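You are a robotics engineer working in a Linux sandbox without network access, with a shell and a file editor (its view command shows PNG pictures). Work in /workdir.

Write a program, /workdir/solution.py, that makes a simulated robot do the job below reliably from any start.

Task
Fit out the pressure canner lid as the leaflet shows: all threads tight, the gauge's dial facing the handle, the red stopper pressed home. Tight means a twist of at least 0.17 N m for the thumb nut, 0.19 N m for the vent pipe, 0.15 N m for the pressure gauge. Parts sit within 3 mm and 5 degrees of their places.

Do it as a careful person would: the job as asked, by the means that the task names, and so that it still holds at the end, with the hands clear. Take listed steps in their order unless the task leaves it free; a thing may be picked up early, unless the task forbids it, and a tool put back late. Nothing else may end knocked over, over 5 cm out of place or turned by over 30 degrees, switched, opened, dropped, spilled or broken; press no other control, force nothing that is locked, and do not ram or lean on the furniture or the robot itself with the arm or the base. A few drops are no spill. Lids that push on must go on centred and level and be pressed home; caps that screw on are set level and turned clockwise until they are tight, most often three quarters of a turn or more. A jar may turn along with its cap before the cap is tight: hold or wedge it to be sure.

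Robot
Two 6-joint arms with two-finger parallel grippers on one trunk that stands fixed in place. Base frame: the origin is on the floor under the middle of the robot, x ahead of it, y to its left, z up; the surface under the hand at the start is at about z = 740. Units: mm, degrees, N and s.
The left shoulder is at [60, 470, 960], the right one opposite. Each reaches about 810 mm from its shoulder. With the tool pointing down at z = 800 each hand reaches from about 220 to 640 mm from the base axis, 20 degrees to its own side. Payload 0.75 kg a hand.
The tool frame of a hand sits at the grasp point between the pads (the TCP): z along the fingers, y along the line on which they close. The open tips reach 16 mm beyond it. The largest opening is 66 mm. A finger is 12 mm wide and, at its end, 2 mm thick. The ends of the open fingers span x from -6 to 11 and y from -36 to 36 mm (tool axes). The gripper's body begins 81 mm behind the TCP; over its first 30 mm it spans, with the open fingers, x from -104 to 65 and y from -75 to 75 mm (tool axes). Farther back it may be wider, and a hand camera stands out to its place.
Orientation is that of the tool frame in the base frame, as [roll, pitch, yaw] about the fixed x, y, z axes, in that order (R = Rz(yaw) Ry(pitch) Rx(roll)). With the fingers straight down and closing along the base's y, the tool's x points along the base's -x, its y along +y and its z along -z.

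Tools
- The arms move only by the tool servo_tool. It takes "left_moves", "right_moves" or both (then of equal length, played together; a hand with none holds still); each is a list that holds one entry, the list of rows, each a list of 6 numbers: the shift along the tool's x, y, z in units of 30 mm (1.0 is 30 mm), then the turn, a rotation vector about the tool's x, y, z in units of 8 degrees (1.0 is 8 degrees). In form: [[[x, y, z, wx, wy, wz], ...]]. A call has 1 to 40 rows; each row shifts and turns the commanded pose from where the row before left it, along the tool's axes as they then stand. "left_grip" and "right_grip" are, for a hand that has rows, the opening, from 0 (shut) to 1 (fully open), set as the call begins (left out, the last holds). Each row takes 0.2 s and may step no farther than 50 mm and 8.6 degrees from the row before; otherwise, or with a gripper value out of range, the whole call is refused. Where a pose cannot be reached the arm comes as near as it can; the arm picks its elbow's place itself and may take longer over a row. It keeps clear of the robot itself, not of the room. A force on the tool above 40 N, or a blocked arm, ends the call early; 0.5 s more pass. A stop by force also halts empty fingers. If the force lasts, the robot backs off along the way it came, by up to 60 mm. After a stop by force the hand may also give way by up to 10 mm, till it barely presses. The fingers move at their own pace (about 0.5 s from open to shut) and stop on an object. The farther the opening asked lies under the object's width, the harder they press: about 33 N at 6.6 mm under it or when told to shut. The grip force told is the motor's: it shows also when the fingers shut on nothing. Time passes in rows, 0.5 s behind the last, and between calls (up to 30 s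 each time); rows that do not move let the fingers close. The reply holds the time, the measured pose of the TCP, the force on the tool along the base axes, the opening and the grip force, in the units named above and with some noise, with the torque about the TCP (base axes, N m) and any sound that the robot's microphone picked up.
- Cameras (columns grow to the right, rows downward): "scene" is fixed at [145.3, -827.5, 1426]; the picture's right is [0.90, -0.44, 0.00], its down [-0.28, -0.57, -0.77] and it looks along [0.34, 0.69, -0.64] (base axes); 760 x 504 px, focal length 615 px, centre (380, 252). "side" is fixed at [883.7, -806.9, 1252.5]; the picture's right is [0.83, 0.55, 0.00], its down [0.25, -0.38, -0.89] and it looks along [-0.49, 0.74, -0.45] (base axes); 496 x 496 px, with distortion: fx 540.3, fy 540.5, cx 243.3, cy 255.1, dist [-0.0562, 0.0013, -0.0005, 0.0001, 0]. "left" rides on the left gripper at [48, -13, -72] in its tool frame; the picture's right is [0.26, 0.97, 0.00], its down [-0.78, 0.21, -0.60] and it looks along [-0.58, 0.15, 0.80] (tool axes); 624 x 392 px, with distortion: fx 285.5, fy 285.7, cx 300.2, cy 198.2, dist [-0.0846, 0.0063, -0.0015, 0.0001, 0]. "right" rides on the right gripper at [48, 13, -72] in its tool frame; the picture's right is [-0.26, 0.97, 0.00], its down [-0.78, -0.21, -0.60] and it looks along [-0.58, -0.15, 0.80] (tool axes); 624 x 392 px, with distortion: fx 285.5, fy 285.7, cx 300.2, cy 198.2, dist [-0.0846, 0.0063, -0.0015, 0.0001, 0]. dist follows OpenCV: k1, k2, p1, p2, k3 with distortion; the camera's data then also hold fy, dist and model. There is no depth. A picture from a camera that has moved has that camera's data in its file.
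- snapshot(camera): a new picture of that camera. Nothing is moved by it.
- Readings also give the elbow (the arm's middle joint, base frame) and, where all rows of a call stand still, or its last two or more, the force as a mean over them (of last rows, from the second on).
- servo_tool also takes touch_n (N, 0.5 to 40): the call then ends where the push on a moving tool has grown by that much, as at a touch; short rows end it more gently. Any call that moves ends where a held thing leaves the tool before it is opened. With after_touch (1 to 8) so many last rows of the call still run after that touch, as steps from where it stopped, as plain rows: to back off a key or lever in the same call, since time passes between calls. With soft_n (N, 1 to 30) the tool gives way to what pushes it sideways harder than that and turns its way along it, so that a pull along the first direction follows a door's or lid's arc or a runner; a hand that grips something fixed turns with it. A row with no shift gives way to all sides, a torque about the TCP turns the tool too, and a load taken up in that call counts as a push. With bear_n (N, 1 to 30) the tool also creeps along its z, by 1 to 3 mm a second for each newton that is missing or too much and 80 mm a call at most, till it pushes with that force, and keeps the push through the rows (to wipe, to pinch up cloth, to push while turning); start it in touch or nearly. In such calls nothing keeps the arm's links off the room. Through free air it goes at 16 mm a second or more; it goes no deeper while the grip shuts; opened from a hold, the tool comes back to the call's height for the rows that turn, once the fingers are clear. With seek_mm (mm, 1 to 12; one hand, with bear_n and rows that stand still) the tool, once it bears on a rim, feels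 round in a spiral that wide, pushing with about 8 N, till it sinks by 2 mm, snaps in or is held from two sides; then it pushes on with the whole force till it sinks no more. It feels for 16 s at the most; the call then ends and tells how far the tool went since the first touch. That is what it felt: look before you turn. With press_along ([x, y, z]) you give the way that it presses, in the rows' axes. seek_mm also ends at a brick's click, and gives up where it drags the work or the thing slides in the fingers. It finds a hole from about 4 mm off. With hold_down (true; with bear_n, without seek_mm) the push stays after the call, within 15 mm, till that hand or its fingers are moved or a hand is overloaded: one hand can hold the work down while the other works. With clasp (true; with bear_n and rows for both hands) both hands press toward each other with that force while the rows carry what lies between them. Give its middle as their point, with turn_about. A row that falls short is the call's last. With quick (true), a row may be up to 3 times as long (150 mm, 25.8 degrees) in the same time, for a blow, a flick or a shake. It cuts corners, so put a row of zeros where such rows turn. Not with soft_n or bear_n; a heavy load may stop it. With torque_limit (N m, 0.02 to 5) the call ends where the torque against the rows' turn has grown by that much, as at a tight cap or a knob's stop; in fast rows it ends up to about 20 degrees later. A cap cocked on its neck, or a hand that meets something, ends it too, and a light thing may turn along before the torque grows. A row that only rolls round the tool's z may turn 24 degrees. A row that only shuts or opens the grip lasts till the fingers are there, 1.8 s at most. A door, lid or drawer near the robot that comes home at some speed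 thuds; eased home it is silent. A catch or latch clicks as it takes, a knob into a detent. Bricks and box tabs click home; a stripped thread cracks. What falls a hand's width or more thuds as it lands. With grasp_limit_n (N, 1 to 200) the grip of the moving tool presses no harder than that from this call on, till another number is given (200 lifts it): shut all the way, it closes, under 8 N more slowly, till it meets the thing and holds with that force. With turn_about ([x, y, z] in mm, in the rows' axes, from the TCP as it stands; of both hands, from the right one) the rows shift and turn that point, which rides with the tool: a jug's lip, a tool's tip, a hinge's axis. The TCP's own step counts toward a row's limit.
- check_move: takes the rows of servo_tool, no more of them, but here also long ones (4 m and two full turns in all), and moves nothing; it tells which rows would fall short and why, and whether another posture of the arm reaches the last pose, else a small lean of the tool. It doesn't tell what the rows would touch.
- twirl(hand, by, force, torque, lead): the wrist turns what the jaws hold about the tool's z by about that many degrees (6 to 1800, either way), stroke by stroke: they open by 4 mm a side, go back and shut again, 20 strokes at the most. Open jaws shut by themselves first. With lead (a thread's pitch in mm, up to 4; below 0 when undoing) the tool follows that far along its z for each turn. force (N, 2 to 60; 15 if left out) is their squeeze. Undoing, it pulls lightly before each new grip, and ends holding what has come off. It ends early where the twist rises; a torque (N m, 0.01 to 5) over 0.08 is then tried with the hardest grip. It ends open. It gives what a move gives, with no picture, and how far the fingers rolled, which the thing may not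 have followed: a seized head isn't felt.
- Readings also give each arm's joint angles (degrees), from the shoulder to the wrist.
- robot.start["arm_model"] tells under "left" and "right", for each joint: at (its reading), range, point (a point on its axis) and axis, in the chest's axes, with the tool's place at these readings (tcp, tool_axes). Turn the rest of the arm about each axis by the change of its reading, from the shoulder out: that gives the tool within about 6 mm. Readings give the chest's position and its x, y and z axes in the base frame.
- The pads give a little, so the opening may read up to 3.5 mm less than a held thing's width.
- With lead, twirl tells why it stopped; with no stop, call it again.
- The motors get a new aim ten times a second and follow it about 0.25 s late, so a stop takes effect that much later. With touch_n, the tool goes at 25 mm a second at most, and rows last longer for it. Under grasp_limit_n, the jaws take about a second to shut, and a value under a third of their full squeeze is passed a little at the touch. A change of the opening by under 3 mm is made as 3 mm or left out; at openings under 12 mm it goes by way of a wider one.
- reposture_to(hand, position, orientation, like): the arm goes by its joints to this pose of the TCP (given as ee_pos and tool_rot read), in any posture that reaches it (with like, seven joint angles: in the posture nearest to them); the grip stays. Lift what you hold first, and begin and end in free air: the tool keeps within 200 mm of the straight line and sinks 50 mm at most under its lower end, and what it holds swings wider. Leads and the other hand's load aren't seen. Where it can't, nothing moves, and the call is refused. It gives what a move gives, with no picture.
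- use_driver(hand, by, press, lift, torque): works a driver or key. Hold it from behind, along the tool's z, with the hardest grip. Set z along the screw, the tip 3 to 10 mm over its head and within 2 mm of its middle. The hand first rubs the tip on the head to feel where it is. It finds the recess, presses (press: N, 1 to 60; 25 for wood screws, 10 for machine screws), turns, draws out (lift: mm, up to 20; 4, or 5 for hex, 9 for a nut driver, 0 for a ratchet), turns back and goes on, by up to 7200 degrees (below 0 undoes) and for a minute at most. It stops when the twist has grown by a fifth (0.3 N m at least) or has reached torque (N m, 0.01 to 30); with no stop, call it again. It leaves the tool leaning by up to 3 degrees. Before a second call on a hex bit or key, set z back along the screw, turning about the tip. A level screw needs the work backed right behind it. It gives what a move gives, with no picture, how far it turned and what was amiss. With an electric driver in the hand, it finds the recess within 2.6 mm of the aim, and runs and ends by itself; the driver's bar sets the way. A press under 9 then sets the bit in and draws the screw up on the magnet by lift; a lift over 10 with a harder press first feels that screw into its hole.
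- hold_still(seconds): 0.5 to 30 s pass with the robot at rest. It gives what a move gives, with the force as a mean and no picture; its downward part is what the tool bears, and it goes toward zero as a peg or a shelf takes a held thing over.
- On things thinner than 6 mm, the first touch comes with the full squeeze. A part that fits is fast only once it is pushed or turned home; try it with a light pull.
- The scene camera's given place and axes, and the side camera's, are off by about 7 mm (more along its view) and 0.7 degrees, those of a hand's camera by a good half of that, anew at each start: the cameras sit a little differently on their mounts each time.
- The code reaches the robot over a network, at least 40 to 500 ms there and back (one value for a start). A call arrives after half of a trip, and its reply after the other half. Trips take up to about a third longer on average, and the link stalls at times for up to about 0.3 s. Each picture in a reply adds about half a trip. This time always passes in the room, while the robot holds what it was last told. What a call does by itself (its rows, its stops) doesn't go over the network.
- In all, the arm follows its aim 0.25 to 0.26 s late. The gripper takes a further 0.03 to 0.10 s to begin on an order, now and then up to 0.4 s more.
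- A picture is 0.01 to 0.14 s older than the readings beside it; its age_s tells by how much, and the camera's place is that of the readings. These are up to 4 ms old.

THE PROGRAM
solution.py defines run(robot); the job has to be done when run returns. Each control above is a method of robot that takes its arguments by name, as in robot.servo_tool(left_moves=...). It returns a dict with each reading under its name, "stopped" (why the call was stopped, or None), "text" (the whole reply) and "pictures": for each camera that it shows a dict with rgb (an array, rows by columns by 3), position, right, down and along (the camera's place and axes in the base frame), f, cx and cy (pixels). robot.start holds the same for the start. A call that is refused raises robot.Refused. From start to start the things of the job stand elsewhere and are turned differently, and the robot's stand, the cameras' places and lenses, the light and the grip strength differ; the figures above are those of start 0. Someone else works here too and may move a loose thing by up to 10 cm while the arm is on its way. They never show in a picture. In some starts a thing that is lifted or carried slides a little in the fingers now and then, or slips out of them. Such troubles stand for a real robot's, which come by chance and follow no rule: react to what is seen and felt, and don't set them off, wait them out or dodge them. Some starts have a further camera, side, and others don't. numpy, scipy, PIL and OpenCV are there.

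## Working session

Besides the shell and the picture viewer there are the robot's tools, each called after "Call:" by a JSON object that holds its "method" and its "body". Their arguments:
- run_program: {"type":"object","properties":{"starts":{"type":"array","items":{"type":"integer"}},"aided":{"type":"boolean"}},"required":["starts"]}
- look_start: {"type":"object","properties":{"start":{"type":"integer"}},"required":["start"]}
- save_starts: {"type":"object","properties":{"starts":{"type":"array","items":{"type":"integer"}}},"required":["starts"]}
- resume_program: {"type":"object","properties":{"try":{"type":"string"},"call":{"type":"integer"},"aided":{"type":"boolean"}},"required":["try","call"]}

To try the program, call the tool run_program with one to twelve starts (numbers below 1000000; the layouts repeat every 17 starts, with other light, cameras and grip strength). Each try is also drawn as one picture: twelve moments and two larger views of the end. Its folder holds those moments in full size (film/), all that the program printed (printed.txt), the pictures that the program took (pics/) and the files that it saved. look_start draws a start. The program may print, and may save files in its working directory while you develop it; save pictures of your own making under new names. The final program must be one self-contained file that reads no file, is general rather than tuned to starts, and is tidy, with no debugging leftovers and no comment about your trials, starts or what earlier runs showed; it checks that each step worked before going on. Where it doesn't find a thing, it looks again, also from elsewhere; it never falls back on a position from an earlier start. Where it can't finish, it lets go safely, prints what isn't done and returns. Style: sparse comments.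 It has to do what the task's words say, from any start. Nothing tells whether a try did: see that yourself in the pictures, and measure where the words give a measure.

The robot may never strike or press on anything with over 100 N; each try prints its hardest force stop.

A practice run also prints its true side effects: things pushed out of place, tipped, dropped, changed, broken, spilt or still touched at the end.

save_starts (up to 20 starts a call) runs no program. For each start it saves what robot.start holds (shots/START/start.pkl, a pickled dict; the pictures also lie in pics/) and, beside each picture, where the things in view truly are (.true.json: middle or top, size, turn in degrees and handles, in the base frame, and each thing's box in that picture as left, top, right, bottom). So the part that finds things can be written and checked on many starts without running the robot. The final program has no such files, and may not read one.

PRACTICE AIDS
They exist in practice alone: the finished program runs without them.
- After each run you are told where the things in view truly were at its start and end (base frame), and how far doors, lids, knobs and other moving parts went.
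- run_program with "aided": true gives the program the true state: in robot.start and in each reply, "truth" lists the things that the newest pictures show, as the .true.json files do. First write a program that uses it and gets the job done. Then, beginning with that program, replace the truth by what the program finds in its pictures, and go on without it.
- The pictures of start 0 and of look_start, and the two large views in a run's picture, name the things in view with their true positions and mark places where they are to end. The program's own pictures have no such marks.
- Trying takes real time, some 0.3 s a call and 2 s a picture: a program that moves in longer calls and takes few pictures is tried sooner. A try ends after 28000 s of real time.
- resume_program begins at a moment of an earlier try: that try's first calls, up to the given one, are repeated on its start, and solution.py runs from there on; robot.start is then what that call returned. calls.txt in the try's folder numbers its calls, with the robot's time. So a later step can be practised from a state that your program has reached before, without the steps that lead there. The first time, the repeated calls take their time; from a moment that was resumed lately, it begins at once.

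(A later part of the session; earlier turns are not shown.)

```bash
cd /workdir && cat src/c_arm.py src/d_shapes.py src/e_parts.py
```

```text
# ---------------------------------------------------------------- moving an arm

FULL_OPENING = 66.0
STIFFNESS = np.array([0.75, 4.6, 4.0, 0.18, 0.65, 0.18])
SMALLEST_STEP = np.array([0.03, 0.06, 0.12, 0.08, 0.1, 0.2])


class Stopped(Trouble):
    """The robot ended a move early."""


class Friction:
    """How far each joint's aim must lead it: the middle and half-width of its dead band, learnt on the way."""

    def __init__(self, chain):
        self.chain = chain
        self.band = np.array([[0, 0.12], [0.55, 0.4], [0.1, 0.42], [0, 0.15], [-0.1, 0.25], [0, 0.22]])
        self.doubt = np.tile(np.diag([0.5, 0.3]), (6, 1, 1))

    def lead(self, q, way):
        lead = self.band[:, 0] + way * self.band[:, 1]
        lead[1] += (0.06 * way[1] - 0.13) * self.chain.gravity(q)[1]
        return lead

    def travelled(self, distance):
        self.doubt[:, 0, 0] = np.minimum(self.doubt[:, 0, 0] + 0.02 + (distance / 300) ** 2, 1.0)
        self.doubt[:, 1, 1] = np.minimum(self.doubt[:, 1, 1] + 0.004 + (distance / 1200) ** 2, 0.3)

    def learn(self, q, way, lag):
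        surprise = np.clip(lag - self.lead(q, way), -0.7, 0.7)
        for j in np.flatnonzero(way):
            seen = np.array([1.0, way[j]])
            gain = self.doubt[j] @ seen / (seen @ self.doubt[j] @ seen + 1)
            self.band[j] += gain * surprise[j]
            self.doubt[j] -= np.outer(gain, seen @ self.doubt[j])
        self.band[:, 1] = np.maximum(self.band[:, 1], 0.04)


class Arm:
    """Moves one arm to true poses."""

    def __init__(self, robot, hand):
        self.robot, self.hand, self.model = robot, hand, ArmModel(hand)
        self.chain, self.side = self.model.chain, self.model.chain.side
        self.friction = Friction(self.chain)
        self.read(robot.start)
        self.aim, self.aim_known, self.parked = self.q.copy(), False, False

    def read(self, reply):
        axes = Rotation.from_euler('xyz', reply[self.hand + '_tool_rot'], degrees=True).as_matrix()
        self.q = self.chain.solve(pose(reply[self.hand + '_ee_pos'], axes))
        self.opening, self.reply = float(reply[self.hand + '_grip_width']), reply
        self.force, self.torque = (np.array(reply[self.hand + name]) for name in ('_ft_force', '_ft_torque'))

    @property
    def tool(self):
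        return self.model.tool(self.q)

    def look(self):
        reply = self.robot.snapshot(camera=self.hand)
        view = View(reply['pictures'][self.hand], self.model, self.opening)
        self.q = view.q
        return view

    def send(self, aims, opening=None, **options):
        """Plays the joints' aims as rows."""
        rows, last = [], self.chain.forward(self.aim)
        for aim in aims:
            goal = self.chain.forward(aim)
            step = inverse(last) @ goal
            shift, turn = norm(step[:3, 3]), rotvec(step[:3, :3])
            parts = int(max(shift / 49, norm(turn) / (23.5 if shift + norm(turn[:2]) < 1e-6 else 8.5))) + 1
            for target in [blend(last, goal, (k + 1) / parts) for k in range(parts)]:
                step, last = inverse(last) @ target, target
                rows.append(np.r_[step[:3, 3] / 30, rotvec(step[:3, :3]) / 8].round(9).tolist())
        if opening is not None:
            options[self.hand + '_grip'] = float(np.clip(opening / FULL_OPENING, 0, 1))
        for k in range(0, len(rows), 40):
            self.read(self.robot.servo_tool(**{self.hand + '_moves': [rows[k:k + 40]]}, **options))
            if self.reply['stopped'] or 'out of reach' in self.reply['text']:
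                self.aim, self.aim_known = self.q.copy(), False
                raise Stopped(self.reply['stopped'] or 'a pose is out of reach')
        self.aim = np.array(aims[-1])

    def anchor(self):
        """In free air: sets the commanded pose, which drifts in long turns and is uncertain after a stop."""
        aim = self.aim if self.aim_known else self.resting()
        goal = self.chain.forward(aim)
        try:
            self.read(self.robot.reposture_to(
                hand=self.hand, position=goal[:3, 3].tolist(), like=np.insert(aim, 2, 0).tolist(),
                orientation=Rotation.from_matrix(goal[:3, :3]).as_euler('xyz', degrees=True).tolist()))
        except self.robot.Refused as refusal:
            note('REFUSED', refusal)
            return
        self.aim, self.aim_known = aim, not self.reply['stopped']
        if self.reply['stopped']:
            raise Stopped(self.reply['stopped'])

    def resting(self):
        return self.q + self.friction.lead(self.q, np.zeros(6))

    def bend(self, q, force, twist=0.0):
        """How far the aims must lead the soft joints for a force at the tool and a twist about the vertical."""
        tool, points, axes = self.chain.frames(q)
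        return ((np.cross(tool[:3, 3] - points, force) / 1000 + twist * EZ) * axes).sum(1) / STIFFNESS

    def follow(self, path, opening=None, free=True, rest=0, extra=0.0, anchor=False, **options):
        """Runs through joint angles, one a row. Joints that need not move are left slack."""
        aims, start = [], self.tool
        last, way, run = self.q, np.zeros(6), np.zeros(6)
        for q in np.array(path):
            step = q - last
            moving = np.abs(step) > SMALLEST_STEP * np.where(np.sign(step) == way, 0, 1)
            run = np.where(moving, np.where(np.sign(step) == way, run, 0) + np.abs(step), run)
            way, last = np.where(moving, np.sign(step), way), np.where(moving, q, last)
            aims.append(last + self.friction.lead(last, way) + extra)
        self.send(aims + aims[-1:] * rest, opening, **options)
        if anchor:
            self.anchor()
        self.friction.travelled(norm(self.tool[:3, 3] - start[:3, 3]))
        if free and self.aim_known:
            self.friction.learn(last, way * (run > 0.4) * (np.abs(step) < 2.5 + 3 * rest), self.aim - self.q)

    def line(self, goal, pace=25.0, start=None):
        """Joint angles along a straight way of the tool."""
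        start = self.tool if start is None else start
        step = inverse(start) @ goal
        parts = int(max(norm(step[:3, 3]) / pace, norm(rotvec(step[:3, :3])) / min(pace / 2, 7.5))) + 1
        path = np.array([self.model.motor_angles(blend(start, goal, (k + 1) / parts)) for k in range(parts)])
        if path[:, 2].min() < JOINT_LOW[2] - 8 or np.abs(np.diff(path, axis=0)).max(initial=0) > 60:
            raise Trouble('a pose is beyond the reach of the %s arm' % self.hand)
        return path

    def sweep(self, goal, pace=45.0, start=None):
        """Joint angles along a straight way of the joints."""
        start = self.q if start is None else start
        tools = [self.chain.forward(start + (goal - start) * share) for share in np.linspace(0, 1, 7)]
        steps = [inverse(a) @ b for a, b in zip(tools, tools[1:])]
        parts = int(6 * max(max(norm(s[:3, 3]) / pace, norm(rotvec(s[:3, :3])) / 7.8) for s in steps)) + 1
        return [start + (goal - start) * (k + 1) / parts for k in range(parts)]

    def lifted(self, q, height):
        """Joint angles with the arm raised from the shoulder, so that the tool is at least this high."""
        while self.chain.forward(q)[2, 3] < height and q[1] > JOINT_LOW[1] + 10:
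            q = q - 1.5 * np.eye(6)[1]
        return q

    def move(self, goal, pace=25.0, opening=None, free=True, rest=0):
        self.follow(self.line(goal, pace), opening, free, rest)

    def settle(self, goal, point=(0, 0, 0), within=0.8, height=2.0, tries=4):
        """Corrects until a point of the tool is where the goal has it."""
        for _ in range(tries):
            miss = apply(goal, point) - apply(self.tool, point)
            if norm(miss[:2]) < within and abs(miss[2]) < height and turn_between(goal, self.tool) < 1.5:
                return True
            self.move(goal, rest=1)
        return False

    def grip(self, opening, force=200.0):
        self.send([self.aim], opening, grasp_limit_n=force)
        return self.opening

    def relax(self):
        self.send([self.resting()])

    def roll(self, angle, pace=23.0):
        """Turns the wrist clockwise, as seen from behind the hand."""
        parts = int(abs(angle) / pace) + 1
        self.send([self.aim - self.side * angle * (k + 1) / parts * np.eye(6)[5] for k in range(parts)])


# ---------------------------------------------------------------- shapes, and fitting them to pictures

REACHES = (8, 6, 4, 3, 2, 2, 1.5)


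class Solid:
    """A convex piece: its planes, and points along its edges with the two faces that meet there."""

    def __init__(self, corners, tone=None, spacing=2.0):
        hull = ConvexHull(corners)
        self.corners, self.tone = hull.points[hull.vertices], tone
        self.planes = np.unique(hull.equations.round(5), axis=0)
        normals, edges = hull.equations[:, :3], []
        for face, k in itertools.product(range(len(normals)), range(3)):
            other = hull.neighbors[face, k]
            if other > face and normals[face] @ normals[other] < 0.99999:
                a, b = hull.points[np.delete(hull.simplices[face], k)]
                count = max(1, round(norm(b - a) / spacing))
                edges += [(a + (b - a) * (n + 0.5) / count, b - a, normals[face], normals[other]) for n in range(count)]
        self.points, tangents, self.first, self.second = np.array(edges).transpose(1, 0, 2)
        self.tangents, self.sharp = unit(tangents), (self.first * self.second).sum(1) < 0.8

    def moved(self, place):
        other = copy.copy(self)
        other.corners, other.points = apply(place, self.corners), apply(place, self.points)
        other.tangents, other.first, other.second = (v @ place[:3, :3].T for v in (self.tangents, self.first, self.second))
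        other.planes = self.planes @ inverse(place)
        return other

    def top(self, x, y):
        """The height of its upper side over a grid; 0 beside it."""
        high, low = np.full(x.shape, np.inf), np.zeros(x.shape)
        for a, b, c, d in self.planes:
            level = -(a * x + b * y + d) / (c if abs(c) > 1e-4 else 1e-4)
            high, low = (high, np.maximum(low, level)) if c < -1e-4 else (np.minimum(high, level), low)
        return np.where(high > low, high, 0)

    def hides(self, eye, points):
        start = self.planes[:, :3] @ eye + self.planes[:, 3] + 0.02
        end = points @ self.planes[:, :3].T + self.planes[:, 3] + 0.02
        crossing = start / np.where(start == end, 1e-9, start - end)
        enter = np.where(start >= end, crossing, 0).max(1)
        return enter < np.where(start < end, crossing, 1).min(1).clip(max=1) - 0.002


def lathed(profile, tone=None, place=np.eye(4), sides=32, spacing=2.0):
    """A solid turned about z from pairs of radius and height."""
    ring = np.array([bearing(360 * k / sides) for k in range(sides)]) * (1 + (np.pi / sides) ** 2 / 2)
    return Solid(apply(place, np.vstack([radius * ring + z * EZ for radius, z in profile])), tone, spacing)


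def rod(radius, low, high, tone=None, at=(0, 0), **options):
    return lathed([(radius, low), (radius, high)], tone, pose([*at, 0]), **options)


def block(x, y, z, tone=None, spacing=2.0):
    return Solid(np.array(list(itertools.product(x, y, z)), float), tone, spacing)


def moved(shape, place):
    return [solid.moved(place) for solid in shape]


def edge_points(shape):
    return np.vstack([solid.points for solid in shape])


def gap(shape, points):
    """How far, at least, the nearest point of each set lies outside a shape; below 0, inside."""
    return np.min([(points @ s.planes[:, :3].T + s.planes[:, 3]).max(-1).min(-1) for s in shape], 0)


def outline(shape, eye):
    """The edges of a shape that show from the eye: points, tangents, outward normals on a contour, and whose they are."""
    found = []
    for k, solid in enumerate(shape):
        toward = eye - solid.points
        first, second = (toward * solid.first).sum(1), (toward * solid.second).sum(1)
        contour = (first > 0) != (second > 0)
        shown = contour | (solid.sharp & (first > 0))
        outward = unit(solid.first + solid.second) * contour[:, None]
        found.append(np.column_stack([solid.points, solid.tangents, outward, np.full(len(shown), k)])[shown])
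    found = np.vstack(found)
    for k, solid in enumerate(shape):
        found = found[~solid.hides(eye, found[:, :3]) | (found[:, 9] == k)]
    return found[:, :3], found[:, 3:6], found[:, 6:9], found[:, 9].astype(int)


def sample(image, pixels):
    pixels = np.asarray(pixels, np.float32)
    if pixels.ndim == 2:
        return sample(image, pixels[:, None])[:, 0]
    return cv2.remap(image, pixels, None, cv2.INTER_LINEAR)


def edge_strength(view, pixels, normals, steps):
    at = pixels[:, None] + steps[:, None] * normals[:, None]
    gx, gy = sample(view.slope_x, at), sample(view.slope_y, at)
    nx, ny = normals[:, :1, None], normals[:, 1:, None]
    return np.sqrt(np.maximum(((gx * nx + gy * ny) ** 2 - (gx * ny - gy * nx) ** 2).sum(2), 0))


def edge_misses(shape, place, view, reach):
    """For each edge point in view: where it is, how its pixel moves across the edge, how far the nearest
    edge in the picture lies, and how clear that is."""
    points, tangents, outward, owner = outline(shape, apply(inverse(place), view.eye))
    points, tangents = apply(place, points), tangents @ place[:3, :3].T
    pixels = view.project(points)
    keep = view.shows(pixels)
    if keep.sum() < 4:
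        return np.zeros((0, 3)), np.zeros((0, 3)), np.zeros(0), np.zeros(0), np.zeros(0, int)
    points, tangents, pixels, owner = points[keep], tangents[keep], pixels[keep], owner[keep]
    slopes = (view.project(points[:, None] + 0.1 * np.eye(3)) - pixels[:, None]) / 0.1
    along = np.einsum('ni,nij->nj', tangents, slopes)
    normals = unit(along[:, ::-1] * [1, -1])
    steps = np.arange(-np.ceil(reach) - 1, np.ceil(reach) + 1.1, 1.0)
    strength = edge_strength(view, pixels, normals, steps)
    before, middle, after = strength[:, :-2], strength[:, 1:-1], strength[:, 2:]
    offsets = steps[1:-1] + 0.5 * (before - after) / np.minimum(before - 2 * middle + after, -1e-3)
    clear = middle ** 2 / (middle ** 2 + view.faint ** 2) * ((middle >= before) & (middle > after))
    best = (clear * np.exp(-(offsets / reach) ** 2)).argmax(1)
    rows = np.arange(len(best))
    return (points, np.einsum('nij,nj->ni', slopes, normals), np.clip(offsets[rows, best], -20, 20),
            clear[rows, best], owner)


def fit(shape, place, views, spread=(20, 20, 20, 20, 20, 20), reaches=REACHES, axes=np.eye(3)):
    """Moves a shape onto the edges in the views; spread is how far it may shift and turn on the given axes.
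    Returns the pose, the share of its edges that were found, and the covariance."""
    start, frame = place, np.kron(np.eye(2), axes)
    prior = frame @ np.diag(1 / np.square(spread)) @ frame.T
    for reach in reaches:
        found = [edge_misses(shape, place, view, reach) for view in views]
        points, slopes, misses, clear, _ = (np.concatenate(part) for part in zip(*found))
        if len(points) < 8:
            return start, 0.0, np.linalg.inv(prior)
        jacobian = np.hstack([slopes, np.radians(np.cross(points - place[:3, 3], slopes))])
        drift = np.r_[place[:3, 3] - start[:3, 3], rotvec(place[:3, :3] @ start[:3, :3].T)]
        step = np.zeros(6)
        for scale in (reach, reach / 2, reach / 3):
            weights = 0.5 * clear / (1 + ((misses - jacobian @ step) / scale) ** 2) ** 2
            normal = jacobian.T @ (weights[:, None] * jacobian) + prior
            step = np.linalg.solve(normal, jacobian.T @ (weights * misses) - prior @ drift)
        place = pose(place[:3, 3] + step[:3], rot(step[3:]) @ place[:3, :3])
    return place, float((clear * np.exp(-(misses - jacobian @ step) ** 2 / 2)).mean()), np.linalg.inv(normal)


def fingers(opening, travel=0.0):
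    """Both fingers at an opening, with the room that they need to open farther."""
    inner, outer = (lambda z: 0.096 * (15.7 - z)), (lambda z: travel / 2 + 3.3 + 0.306 * (15.7 - max(z, -60)))
    bulge = [(22.4 + 7.4 * np.cos(a), -52.2 + 7.4 * np.sin(a)) for a in np.radians(np.arange(-90, 61, 30))]
    outlines = [[(-3, 15.7), (7.7, 15.7), (25.9, -60), (-25.5, -60)], bulge + [(-15, -60), (19, -39)],
                [(-25.5, -60), (20, -60), (20, -81), (-31, -81)]]
    return [Solid([(x, side * (opening / 2 + y), z) for x, z in corners for y in (inner(z), outer(z))], 'dark', spacing)
            for side in (1, -1) for corners, spacing in zip(outlines, (3.0, 12.0, 15.0))]


def paint(view, shape, place, grow=0):
    """The pixels that a shape covers."""
    mask = np.zeros(view.shape, np.uint8)
    for solid in shape:
        points = apply(place, np.vstack([solid.corners, solid.points]))
        points = points[(points - view.eye) @ view.camera[:3, 2] > 8]
        if len(points) > 2:
            cv2.fillConvexPoly(mask, cv2.convexHull(np.rint(8 * view.project(points)).astype(np.int32)), 255, shift=3)
    return cv2.dilate(mask, cv2.getStructuringElement(cv2.MORPH_ELLIPSE, (2 * grow + 1,) * 2)) if grow else mask


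def mask_fingers(view, grow=4):
    view.clear = 255 - paint(view, fingers(view.opening), view.tool, grow)


# ---------------------------------------------------------------- the lid and its parts

# Each part's frame has its origin at the middle of its foot and z up, as it stands when fitted.
# The lid's x axis points to the gauge's port.
LID_RADIUS, LID_TOP, BOSS_TOP = 134.8, 36.3, 43.0
STUDS = [np.array([0.0, 58.0, 80.0]), np.array([0.0, -58.0, 80.0])]
GAUGE_PORT, VENT_PORT = np.array([76.0, 0.0, 55.5]), np.array([-72.0, 30.0, 55.5])
SAFETY_PORT = np.array([-66.0, -50.0, 46.0])


def mouth(radius, z, at=(0, 0)):
    return rod(radius, z - 0.06, z + 0.06, None, at, sides=20)


def port(at):
    return [lathed([(14.7, LID_TOP), (13.3, BOSS_TOP)], 'steel', pose([*at[:2], 0])),
            lathed([(4.7, BOSS_TOP), (4.7, at[2] - 1), (4.0, at[2])], 'brass', pose([*at[:2], 0]), 20, 1.0)]


LID_BODY = [lathed([(LID_RADIUS, 0), (LID_RADIUS, 17.2), (107.2, LID_TOP)], 'steel', sides=120, spacing=50)]
LID_FITTINGS = [rod(12.9, LID_TOP, SAFETY_PORT[2], 'steel', SAFETY_PORT[:2]), mouth(5.8, SAFETY_PORT[2], SAFETY_PORT[:2]),
                *port(GAUGE_PORT), *port(VENT_PORT), *(rod(2.8, LID_TOP, s[2], 'steel', s[:2], sides=16) for s in STUDS)]
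LID = LID_BODY + LID_FITTINGS

BOARD = [block((-150, 150), (-110, 110), (-10, 0), 'board', 8.0)]
WASHER_STANDS = np.array([[-30.0, 30.0, 7.0], [-30.0, -30.0, 7.0]])
WASHER_RACK = [block((x - 17, x + 17), (y - 5, y + 5), (0, z)) for x, y, z in WASHER_STANDS] + [rod(10, 0, 9, at=(-100, 40))]
PEG = [rod(4.5, 0, 9, at=(95, -30))]


class Kind:
    """A kind of part.
    mark: a tone, and the height and size of a patch that has it.
    rests, leans: its tilts on level ground, and when it lies across a step.
    holds: where the fingers may close: middle, direction, width."""

    def __init__(self, name, count, shape, mark, rests, leans, holds, is_round=True):
        self.name, self.count, self.shape, self.holds = name, count, shape, holds
        self.rests, self.leans = rests, leans
        self.tone, self.mark, self.patch = mark[0], np.array([0, 0, mark[1]], float), mark[2]
        self.sure = {'blue': 1.2, 'red': 1.1}.get(self.tone, 0.9)
        self.points, self.round = edge_points(shape), is_round
        self.height = self.points[:, 2].max()
        self.middle = self.height / 2 * EZ
        self.spins = spun(np.arange(0.0, 360, 15 if is_round else 180))
        self.flip = pose(self.height * EZ, rot(180 * EY))

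    def attitudes(self, tilts):
        arm = np.linalg.norm(self.points - self.mark, axis=1).max()
        headings = np.linspace(0, 360, int(max(arm, 10)), endpoint=False)
        return [rot(h * EZ) @ rot(t * EY) for t in tilts for h in (headings if t % 180 or not self.round else [0])]


HANDLE = Kind('handle', 1, [block((-10.5, 10.5), (-49, 49), (23, 32), 'dark', 4.0),
                            *(rod(11.8, 0, 34, 'dark', s[:2]) for s in STUDS), *(mouth(3.3, 34, s[:2]) for s in STUDS)],
              ('dark', 26, 10), (0, 90, 180), (), [((0, y, 27.5), EX, 21) for y in (0, 30, -30)], is_round=False)
NUT = Kind('thumb nut', 2, [lathed([(11.2, 0), (12.2, 1.8), (12.2, 13.8), (11.2, 16)], 'brass'), mouth(3.6, 0)],
           ('brass', 8, 7), (0, 90), (30,), [((0, 0, 8), EY, 24.4)])
WASHER = Kind('washer', 2, [rod(12.5, 0, 4, 'blue'), mouth(5.3, 0), mouth(5.3, 4)],
              ('blue', 3, 9), (0,), (25,), [((0, 0, 3), EY, 25)])
PIPE = Kind('vent pipe', 1, [rod(12.3, 0, 14.4, 'steel'), rod(4, 14.4, 43.5, 'steel', sides=20), mouth(6.0, 0)],
            ('steel', 10, 8), (0, 105), (88, 122), [((0, 0, 7.5), EY, 24.6)])
GAUGE = Kind('gauge', 1, [lathed([(26, -11), (28, -9), (28, 9), (26, 11)], 'steel', pose([0, 0, 46], rot(90 * EY)), 48, 4.0),
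                          lathed([(11.1, 0), (11.1, 14.6), (5.4, 20.3)], 'brass'), mouth(6.0, 0)],
             ('brass', 9, 7), (0, 90), (),
             [((0, 0, 50), EX, 22), ((0, 0, 46), EY, 56), ((0, 0, 7), EY, 22.2), ((0, 0, 7), EX, 22.2)], is_round=False)
STOPPER = Kind('stopper', 1, [lathed([(10.3, 8), (10.3, 16.2), (5, 18)], 'red'), rod(5.3, 0, 8, 'red', sides=20)],
               ('red', 12, 7), (0, 90, 180), (30, 62), [((0, 0, 13.5), EY, 20.6)])
REGULATOR = Kind('regulator', 1, [rod(18.9, 0, 5, 'steel'), rod(9.4, 5, 28, 'steel'),
                                  lathed([(9, 28), (9, 42.5), (7, 46)], 'dark')],
                 ('dark', 37, 5), (0, 104), (15,), [((0, 0, 22), EY, 18.8)])
RING = Kind('weight ring', 2, [rod(21, 0, 10, 'brass', sides=48), mouth(10.6, 0), mouth(10.6, 10)],
            ('brass', 7, 14), (0,), (22,), [((0, 0, 6), EY, 42)])
KINDS = [HANDLE, GAUGE, RING, REGULATOR, NUT, WASHER, STOPPER, PIPE]
```

```bash
cd /workdir && cat src/f_finder.py src/g_scene.py
```

```text
# ---------------------------------------------------------------- finding things

# Middle and spread of each tone: logarithms of red over green, blue over green and brightness, against a middle grey.
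TONES = {'table': ((-0.125, -0.02, -0.1), (0.045, 0.05, 0.35)), 'board': ((0.11, -0.25, 0), (0.08, 0.1, 0.3)),
         'steel': ((0.015, -0.015, 0.05), (0.04, 0.06, 0.35)), 'dark': ((0.02, -0.04, -1.15), (0.1, 0.11, 0.3)),
         'brass': ((0.23, -1.07, -0.45), (0.14, 0.32, 0.6)), 'blue': ((-0.55, 0.31, -0.25), (0.15, 0.1, 0.5)),
         'red': ((1.2, -0.17, -0.7), (0.3, 0.16, 0.5))}
TONE = {name: k for k, name in enumerate(TONES)}
SLANTS = 8
CORNER, EXTENT, CELL = np.array([150.0, -720.0]), (720, 1440), 3
GRID = np.dstack(np.mgrid[:EXTENT[0]:CELL, :EXTENT[1]:CELL]) + CORNER


def level(z):
    return np.dstack([GRID, np.broadcast_to(z, GRID.shape[:2])])


def log_colour(rgb):
    red, green, blue = np.moveaxis(np.log(rgb.astype(np.float32) + 4), -1, 0)
    return np.stack([red - green, blue - green, (red + green + blue) / 3], -1)


def seen_from_above(view, points):
    pixels, offset = view.project(points), view.eye - points
    return pixels, view.shows(pixels) & (offset[..., 2] > 0.45 * np.linalg.norm(offset, axis=-1))


def middle_grey(views):
    """How a camera renders the lid's grey, which is the commonest hue beside that of the table."""
    colours = []
    for view in views:
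        pixels, seen = seen_from_above(view, level(TABLE_Z)[50:200:3, ::3])
        colours.append(log_colour(sample(view.rgb, pixels))[seen])
    colours = np.vstack(colours)
    counts, reds, blues = np.histogram2d(colours[:, 0], colours[:, 1], 80, [(-0.4, 0.4)] * 2)
    pairs = ndimage.gaussian_filter(counts, 1) * (1 + np.roll(ndimage.gaussian_filter(counts, 3), (12, 2), (0, 1)))
    row, column = np.unravel_index(pairs.argmax(), counts.shape)
    return np.array([reds[row] + 0.005, blues[column] + 0.005, np.median(colours[:, 2])])


def layers(view):
    """Per pixel, from 0 to 255: how likely each tone is, then how clear an edge of each slant is."""
    if view.layers is None:
        colour = log_colour(cv2.GaussianBlur(view.rgb, (0, 0), 0.7)) - view.model.grey
        odds = np.array([np.exp(-0.5 * (((colour - middle) / spread) ** 2).sum(2)) for middle, spread in np.float32([*TONES.values()])])
        edges = []
        for x, y, _ in np.float32([bearing(180 * k / SLANTS) for k in range(SLANTS)]):
            across, along = view.slope_y * x - view.slope_x * y, view.slope_x * x + view.slope_y * y
            energy = (across ** 2 - 3 * along ** 2).sum(2).clip(0)
            edges.append(cv2.GaussianBlur(energy / (energy + 50), (0, 0), 0.8))
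        view.layers = np.uint8(255 * np.concatenate([odds / (odds.sum(0) + 0.01), edges]) * (view.clear > 0))
    return view.layers


def votes(views, z):
    """How much of each tone, and lastly of edges, the views show over each place at these heights."""
    points = level(z)
    total, count = np.zeros((len(TONES) + SLANTS, *GRID.shape[:2]), np.float32), np.zeros(GRID.shape[:2])
    for view in views:
        pixels, seen = seen_from_above(view, points)
        column, row = np.rint(pixels[seen]).astype(int).T
        total[:, seen] += layers(view)[:, row, column]
        count += seen
    return np.concatenate([total[:len(TONES)], total[None, len(TONES):].sum(1)]) / (255 * np.maximum(count, 2))


def disc(radius):
    span = np.arange(-int(radius) - 1, int(radius) + 2)
    return np.float32(np.hypot(span[:, None], span) <= radius)


def oblong(length, width, turn, span):
    ticks = steps(span, CELL)
    along, across = np.moveaxis(np.dstack(np.meshgrid(ticks, ticks, indexing='ij')) @ rot(turn * EZ)[:2, :2], -1, 0)
    return np.float32((np.abs(along) < length / 2) & (np.abs(across) < width / 2))


def stand_out(image, inner, outer, rest):
    """The mean of an image over one mask, plus that of another image over the rim that a wider mask adds."""
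    rim = outer - np.pad(inner, (len(outer) - len(inner)) // 2)
    return cv2.filter2D(np.float32(image), -1, inner / inner.sum()) + cv2.filter2D(np.float32(rest), -1, rim / rim.sum())


def match(shape, place, view, shifts=np.zeros((1, 3))):
    """How well a view shows the shape's edges and tones, for each shift of its pose."""
    eye = apply(inverse(place), view.eye)
    points, tangents, outward, owner = outline(shape, eye)
    some = np.flatnonzero(view.shows(view.project(apply(place, points))))
    if len(some) < 8:
        return np.zeros(len(shifts))
    trust = min(1, len(some) / min(60, 0.8 * len(points)))
    some = some[np.linspace(0, len(some) - 1, min(len(some), 70)).astype(int)]
    pixels, along, out = (view.project(apply(place, points[some] + 0.1 * step)) for step in (0, tangents[some], outward[some]))
    along = unit(along - pixels)
    normals = along[:, ::-1] * [1, -1]
    normals *= np.sign((normals * (out - pixels)).sum(1, keepdims=True))
    slant = np.rint(np.arctan2(along[:, 1], along[:, 0]) * SLANTS / np.pi).astype(int) % SLANTS
    tone = np.array([TONE.get(solid.tone, -1) for solid in shape])[owner[some]]
    beyond = 2 * (points + outward)[some] - eye
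    rim = np.flatnonzero((tone >= 0) & outward[some].any(1) & ~np.any([solid.hides(eye, beyond) for solid in shape], 0))
    layer = np.r_[len(TONES) + slant, tone[rim], tone[rim]]
    weight = np.r_[np.full(len(some), 1 / len(some)), np.repeat([0.5, -0.5], len(rim)) / max(len(rim), 8)]
    at = np.vstack([pixels, (pixels - 2 * normals)[rim], (pixels + 2.5 * normals)[rim]])
    points = apply(place, points[np.r_[some, some[rim], some[rim]]])
    slopes = np.float32([(view.project(points + step) - view.project(points - step)) / 2 for step in np.eye(3)])
    column, row = (np.rint(np.float32(shifts) @ slopes[..., k] + np.float32(at[:, k])).astype(np.int32).clip(0, size - 1)
                   for k, size in enumerate(view.shape[::-1]))
    cells = (np.int32(layer) * view.shape[0] + row) * view.shape[1] + column
    return layers(view).take(cells) @ np.float32(trust * weight / 255)


def steps(reach, step):
    return np.arange(-(reach // step), reach // step + 1) * step


def lattice(*axes):
    return np.stack(np.meshgrid(*axes, indexing='ij'), -1).reshape(-1, len(axes))


def grain(views, point):
    """The step of a search that the nearest view calls for."""
    return np.clip(min(norm(view.eye - point) for view in views) / 110, 1, 2)


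def best_views(views, point, count=5):
    around = point + 14 * np.array([0 * EX, EX, -EX, EY, -EY])
    views = [v for v in views if v.eye[2] > point[2] + 30 and v.shows(v.project(around)).mean() > 0.7]
    return sorted(views, key=lambda v: norm(v.eye - point) ** 2 / (v.eye[2] - point[2]))[:count]


def search(shape, places, views, reach, rise, tipping=0.3, tries=3):
    """The pose near one of the places that fits the views best, and its score (about 1 for a clear find)."""
    if not views:
        return places[0], 0.0
    step = grain(views, apply(places[0], edge_points(shape[:1]).mean(0)))
    shifts = lattice(steps(reach, step), steps(reach, step), steps(rise, 1.5 * step))
    scores = np.array([sum(match(shape, place, view, shifts) for view in views) for place in places])
    found = []
    for k in np.argsort(-scores.max(1))[:tries]:
        start = shifted(places[k], shifts[scores[k].argmax()])
        place, share, _ = fit(shape, start, views, (4, 4, 4, tipping, tipping, 10), REACHES[2 * (tipping < 1):])
        found.append((place, share / 2 + np.mean([match(shape, place, view) for view in views])))
    return max(found, key=lambda f: f[1])


def lightness(view, place, points):
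    return log_colour(sample(view.rgb, view.project(apply(place, points))))[:, 2]


def faces(view, place, point, normal):
    """How squarely a view sees a face."""
    point = apply(place, point)
    return max(0.0, unit(view.eye - point) @ place[:3, :3] @ normal - 0.3) * view.shows(view.project(point))


def right_way_round(kind, place, views):
    """Settles what the outline leaves open: the end of a nut that has the hole, the side of a gauge that has the dial."""
    ring = np.array([bearing(angle) for angle in range(0, 360, 20)])
    if kind is NUT:
        other = place @ kind.flip
        doubt = [sum(faces(v, p, 0 * EZ, -EZ) * (lightness(v, p, 1.8 * ring).mean() - np.median(lightness(v, p, 7 * ring)) + 0.35)
                     for v in views) for p in (place, other)]
        return other if doubt[1] < doubt[0] else place
    if kind is GAUGE and place[2, 0] < -0.5:
        return place @ spun(180.0)
    if kind in (WASHER, RING) and tilt(place) > 90:
        return place @ kind.flip
    return place


def search_part(kind, point, ground, views):
    """Tries a part in all its attitudes on the ground, with its mark near a point. Leaning has to fit clearly better."""
    def places(tilts):
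        return [pose(np.r_[point - (r @ kind.mark)[:2], ground - (kind.points @ r[2]).min()], r) for r in kind.attitudes(tilts)]

    views, reach = best_views(views, np.r_[point, ground + 12]), 8 if kind.patch > 7 else 6
    place, score = max((search(kind.shape, places([rest]), views, reach, 9, 0.1) for rest in kind.rests), key=lambda f: f[1])
    other, rival = search(kind.shape, [place] + places(kind.leans), views, reach, 9, 10, 4)
    if rival > score + 0.04:
        place, score = other, rival
    return right_way_round(kind, place, views), score


def fit_lid(shape, place, views, point, reach, turn):
    """The lid's pose near an earlier one, most exact at one of its points, and the share of its fittings that were seen."""
    fittings, point, step = shape[len(LID_BODY):], apply(place, point), grain(views, apply(place, point))
    shifts = lattice(steps(reach, step), steps(reach, step), [0])
    places = np.array([turned(place, angle * EZ, point) for angle in steps(turn, 1.5 * step)])
    scores = np.array([sum(2 * match(fittings, p, view, shifts) + match(LID_BODY, p, view, shifts) for view in views) for p in places])
    found = []
    for start in [place] + [shifted(places[k], shifts[scores[k].argmax()]) for k in np.argsort(-scores.max(1))[:3]]:
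        seen, share, _ = fit(shape, start, views, (4, 4, 1.5, 0.3, 0.3, 2.5), (4, 3, 2, 2, 1.5))
        found.append((seen, (share + fit(fittings, seen, views, np.full(6, 0.01), (1.5,))[1]) / 2))
    seen, share = max(found, key=lambda f: f[1])
    return shifted(upright(seen), apply(seen - upright(seen), apply(inverse(place), point))), share


def find_lid(views, ground, shape):
    steel, table = ground[TONE['steel']], ground[TONE['table']] + ground[TONE['board']]
    score = stand_out(steel, disc(125 / CELL), disc(160 / CELL), table)
    centre = np.r_[GRID[np.unravel_index(score.argmax(), score.shape)], TABLE_Z]
    views = best_views(views, centre + LID_TOP * EZ, 8)
    if not views:
        raise Trouble('the lid is not in view')
    centre = fit(LID_BODY, pose(centre), views, (15, 15, 3, 0.3, 0.3, 0.01), (16, 12, 8, 6, 4, 3, 2))[0][:3, 3]
    place, share = fit_lid(shape, pose(centre), views, LID_TOP * EZ, 2, 180)
    note('find lid', share)
    if share < 0.4:
        raise Trouble('the lid is not recognised')
    return fit(shape, place, views, (3, 3, 3, 0.05, 0.05, 2), (3, 2, 2, 1.5))[0]


def find_boards(views, ground):
    headings, boards = np.arange(-90, 90, 3.0), []
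    scores = np.array([stand_out(ground[TONE['board']], oblong(300, 220, turn, 216), oblong(340, 260, turn, 216),
                                 ground[TONE['table']]) for turn in headings])
    while scores.max() > 1.1:
        turn, *cell = np.unravel_index(scores.argmax(), scores.shape)
        centre = np.r_[GRID[tuple(cell)], BOARD_Z]
        scores[:, np.linalg.norm(GRID - centre[:2], axis=2) < 200] = 0
        boards.append(fit(BOARD, pose(centre) @ spun(headings[turn]), best_views(views, centre, 8), (6, 6, 3, 0.4, 0.4, 3))[0])
    return boards


def patches(kind, ground, views, free):
    """Places, the likeliest first, where the views agree on a patch of the kind's tone."""
    scores = []
    for rise in {round((attitude @ kind.mark)[2] - (kind.points @ attitude[2]).min(), -1) for attitude in kind.attitudes(kind.rests)}:
        tones = votes(views, ground + rise + 2)
        image = (tones[TONE[kind.tone]] + 0.5 * tones[-1] * (kind is PIPE)) * free
        if kind is HANDLE:
            scores += [stand_out(image, oblong(138, 20, turn, 99), oblong(170, 50, turn, 99), -image) for turn in range(0, 180, 6)]
        else:
            scores.append(ndimage.gaussian_filter(image, kind.patch / CELL) - ndimage.gaussian_filter(image, 2 * kind.patch / CELL))
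    best = np.max(scores, 0) * free
    peaks = np.argwhere((best == ndimage.maximum_filter(best, 7)) & (best > 0.015))
    return sorted(map(tuple, peaks), key=lambda cell: -best[cell])


# ---------------------------------------------------------------- what lies where

class Part:
    """One part: where it is, the arm that holds it, and its pose in that hand or on the lid."""

    def __init__(self, kind):
        self.kind, self.place, self.on_lid = kind, None, None
        self.arm = self.in_hand = self.hand = None

    @property
    def middle(self):
        return apply(self.place, self.kind.middle)


def raised(heights, shape):
    """A height map of 1 mm cells with these solids on it."""
    heights = heights.copy()
    for solid in shape:
        low, high = (np.clip(c - CORNER, 0, EXTENT).astype(int)
                     for c in (solid.corners[:, :2].min(0), solid.corners[:, :2].max(0) + 2))
        window = np.s_[low[0]:high[0], low[1]:high[1]]
        heights[window] = np.maximum(heights[window], solid.top(*(np.mgrid[window] + CORNER[:, None, None])))
    return heights


def look_up(image, points):
    cells = np.rint(points[..., :2] - CORNER).astype(int).clip(0, np.array(EXTENT) - 1)
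    return image[cells[..., 0], cells[..., 1]]


class Scene:
    """The table, the boards, the lid and the parts."""

    def __init__(self):
        self.parts = [Part(kind) for kind in KINDS for _ in range(kind.count)]
        self.lid, self.table, self.ground = None, None, np.full(EXTENT, TABLE_Z + 120, np.float32)

    def place_lid(self, place):
        self.lid = place
        for part in self.parts:
            if part.on_lid is not None:
                part.place = place @ part.on_lid

    def lid_shape(self, without=None):
        """The lid with what is on it, in its own frame."""
        return LID + [solid for part in self.parts if part.on_lid is not None and part is not without
                      for solid in moved(part.kind.shape, part.on_lid)]

    def loose_shape(self, without=None):
        return [solid for part in self.parts if part.place is not None and part.on_lid is None and not part.arm
                and part is not without for solid in moved(part.kind.shape, part.place)]

    def heights(self, without=None):
        if self.lid is None:
            return self.ground
        return raised(self.ground, moved(self.lid_shape(without), self.lid) + self.loose_shape(without))

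    def read(self, views):
        """Finds everything that is neither held nor fitted in a set of views."""
        tones = votes(views, BOARD_Z - 2)
        self.place_lid(find_lid(views, tones, self.lid_shape()))
        boards = find_boards(views, tones)
        self.map_ground(tones, boards)
        for part in self.parts:
            if part.on_lid is None and not part.arm:
                part.place = None
        for kind in KINDS:
            self.find(kind, views)
        for board in boards:
            self.add_fixtures(board, tones)

    def map_ground(self, tones, boards):
        """The bare table, and the heights of what else stands on it: the white leaflet counts as a ramp."""
        level_z = np.mean([self.lid[2, 3]] + [board[2, 3] + TABLE_Z - BOARD_Z for board in boards])
        self.ground = raised(np.full(EXTENT, level_z, np.float32), [s for board in boards for s in moved(BOARD, board)])
        covered = raised(self.ground, moved(LID_BODY, self.lid))[::CELL, ::CELL] > level_z + 1
        known = ndimage.binary_opening((tones[TONE['table']] > 0.45) | ndimage.binary_dilation(covered, iterations=3), disc(3))
        known = ndimage.binary_propagation(covered, mask=known)
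        hull = cv2.fillConvexPoly(np.zeros(known.shape, np.uint8), cv2.convexHull(np.argwhere(known)[:, ::-1].astype(np.int32)), 1)
        strange = ndimage.binary_opening(~known & (np.maximum.accumulate(known, 0) > 0), disc(12))
        white = strange & (ndimage.uniform_filter(tones[TONE['steel']], 9) > 0.4)
        white = ndimage.binary_opening(white, disc(12))
        run = np.cumsum(strange & (np.maximum.accumulate(white, 0) > 0), 0) * CELL
        extra = np.maximum(1.45 * run + 15 * (run > 0), 65 * strange)
        self.ground = self.ground + np.kron(extra, np.ones((CELL, CELL))).astype(np.float32)
        self.table = (hull > 0) & ~strange

    def add_fixtures(self, board, tones):
        washers = np.array([p.place[:3, 3] for p in self.parts if p.kind is WASHER and p.place is not None] + [0 * EZ])
        ways = [board, board @ spun(180.0)]
        racks = [way for way in ways if np.linalg.norm(apply(way, WASHER_STANDS)[:, None] - washers, axis=2).min() < 6]
        plain = np.kron(tones[TONE['board']], np.ones((CELL, CELL)))
        pegs = min((moved(PEG, way) for way in ways), key=lambda peg: look_up(plain, edge_points(peg)).mean())
        self.ground = raised(self.ground, moved(WASHER_RACK, racks[0]) if racks else pegs)

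    def find(self, kind, views, near=None):
        """Looks for the missing parts of a kind, anywhere or only near a point."""
        missing = [part for part in self.parts if part.kind is kind and part.place is None]
        if not missing:
            return
        ground = raised(self.ground, moved(LID_BODY, self.lid))[::CELL, ::CELL]
        others = moved(self.lid_shape()[len(LID_BODY):], self.lid) + self.loose_shape()
        free = ndimage.binary_dilation(self.table, iterations=5) & (raised(0 * self.ground, others)[::CELL, ::CELL] == 0)
        if near is not None:
            free &= np.linalg.norm(GRID - near[:2], axis=2) < 130
        finds = []
        for cell in patches(kind, ground, views, free)[:14 if kind is PIPE else 6]:
            place, score = search_part(kind, GRID[cell], ground[cell], views)
            if score > 0.85 * kind.sure and gap(others, apply(place, [kind.middle, kind.mark])) > 0:
                finds.append((score, place))
            finds = [f for f in finds if not any(g[0] > f[0] and norm(apply(f[1] - g[1], kind.middle)) < 16 for g in finds)]
            if sum(score > kind.sure for score, _ in finds) >= len(missing):
                break
        for part, (score, place) in zip(missing, sorted(finds, key=lambda f: -f[0])):
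            part.place = place
            note('found', kind.name, score, part.middle, tilt(place))
```

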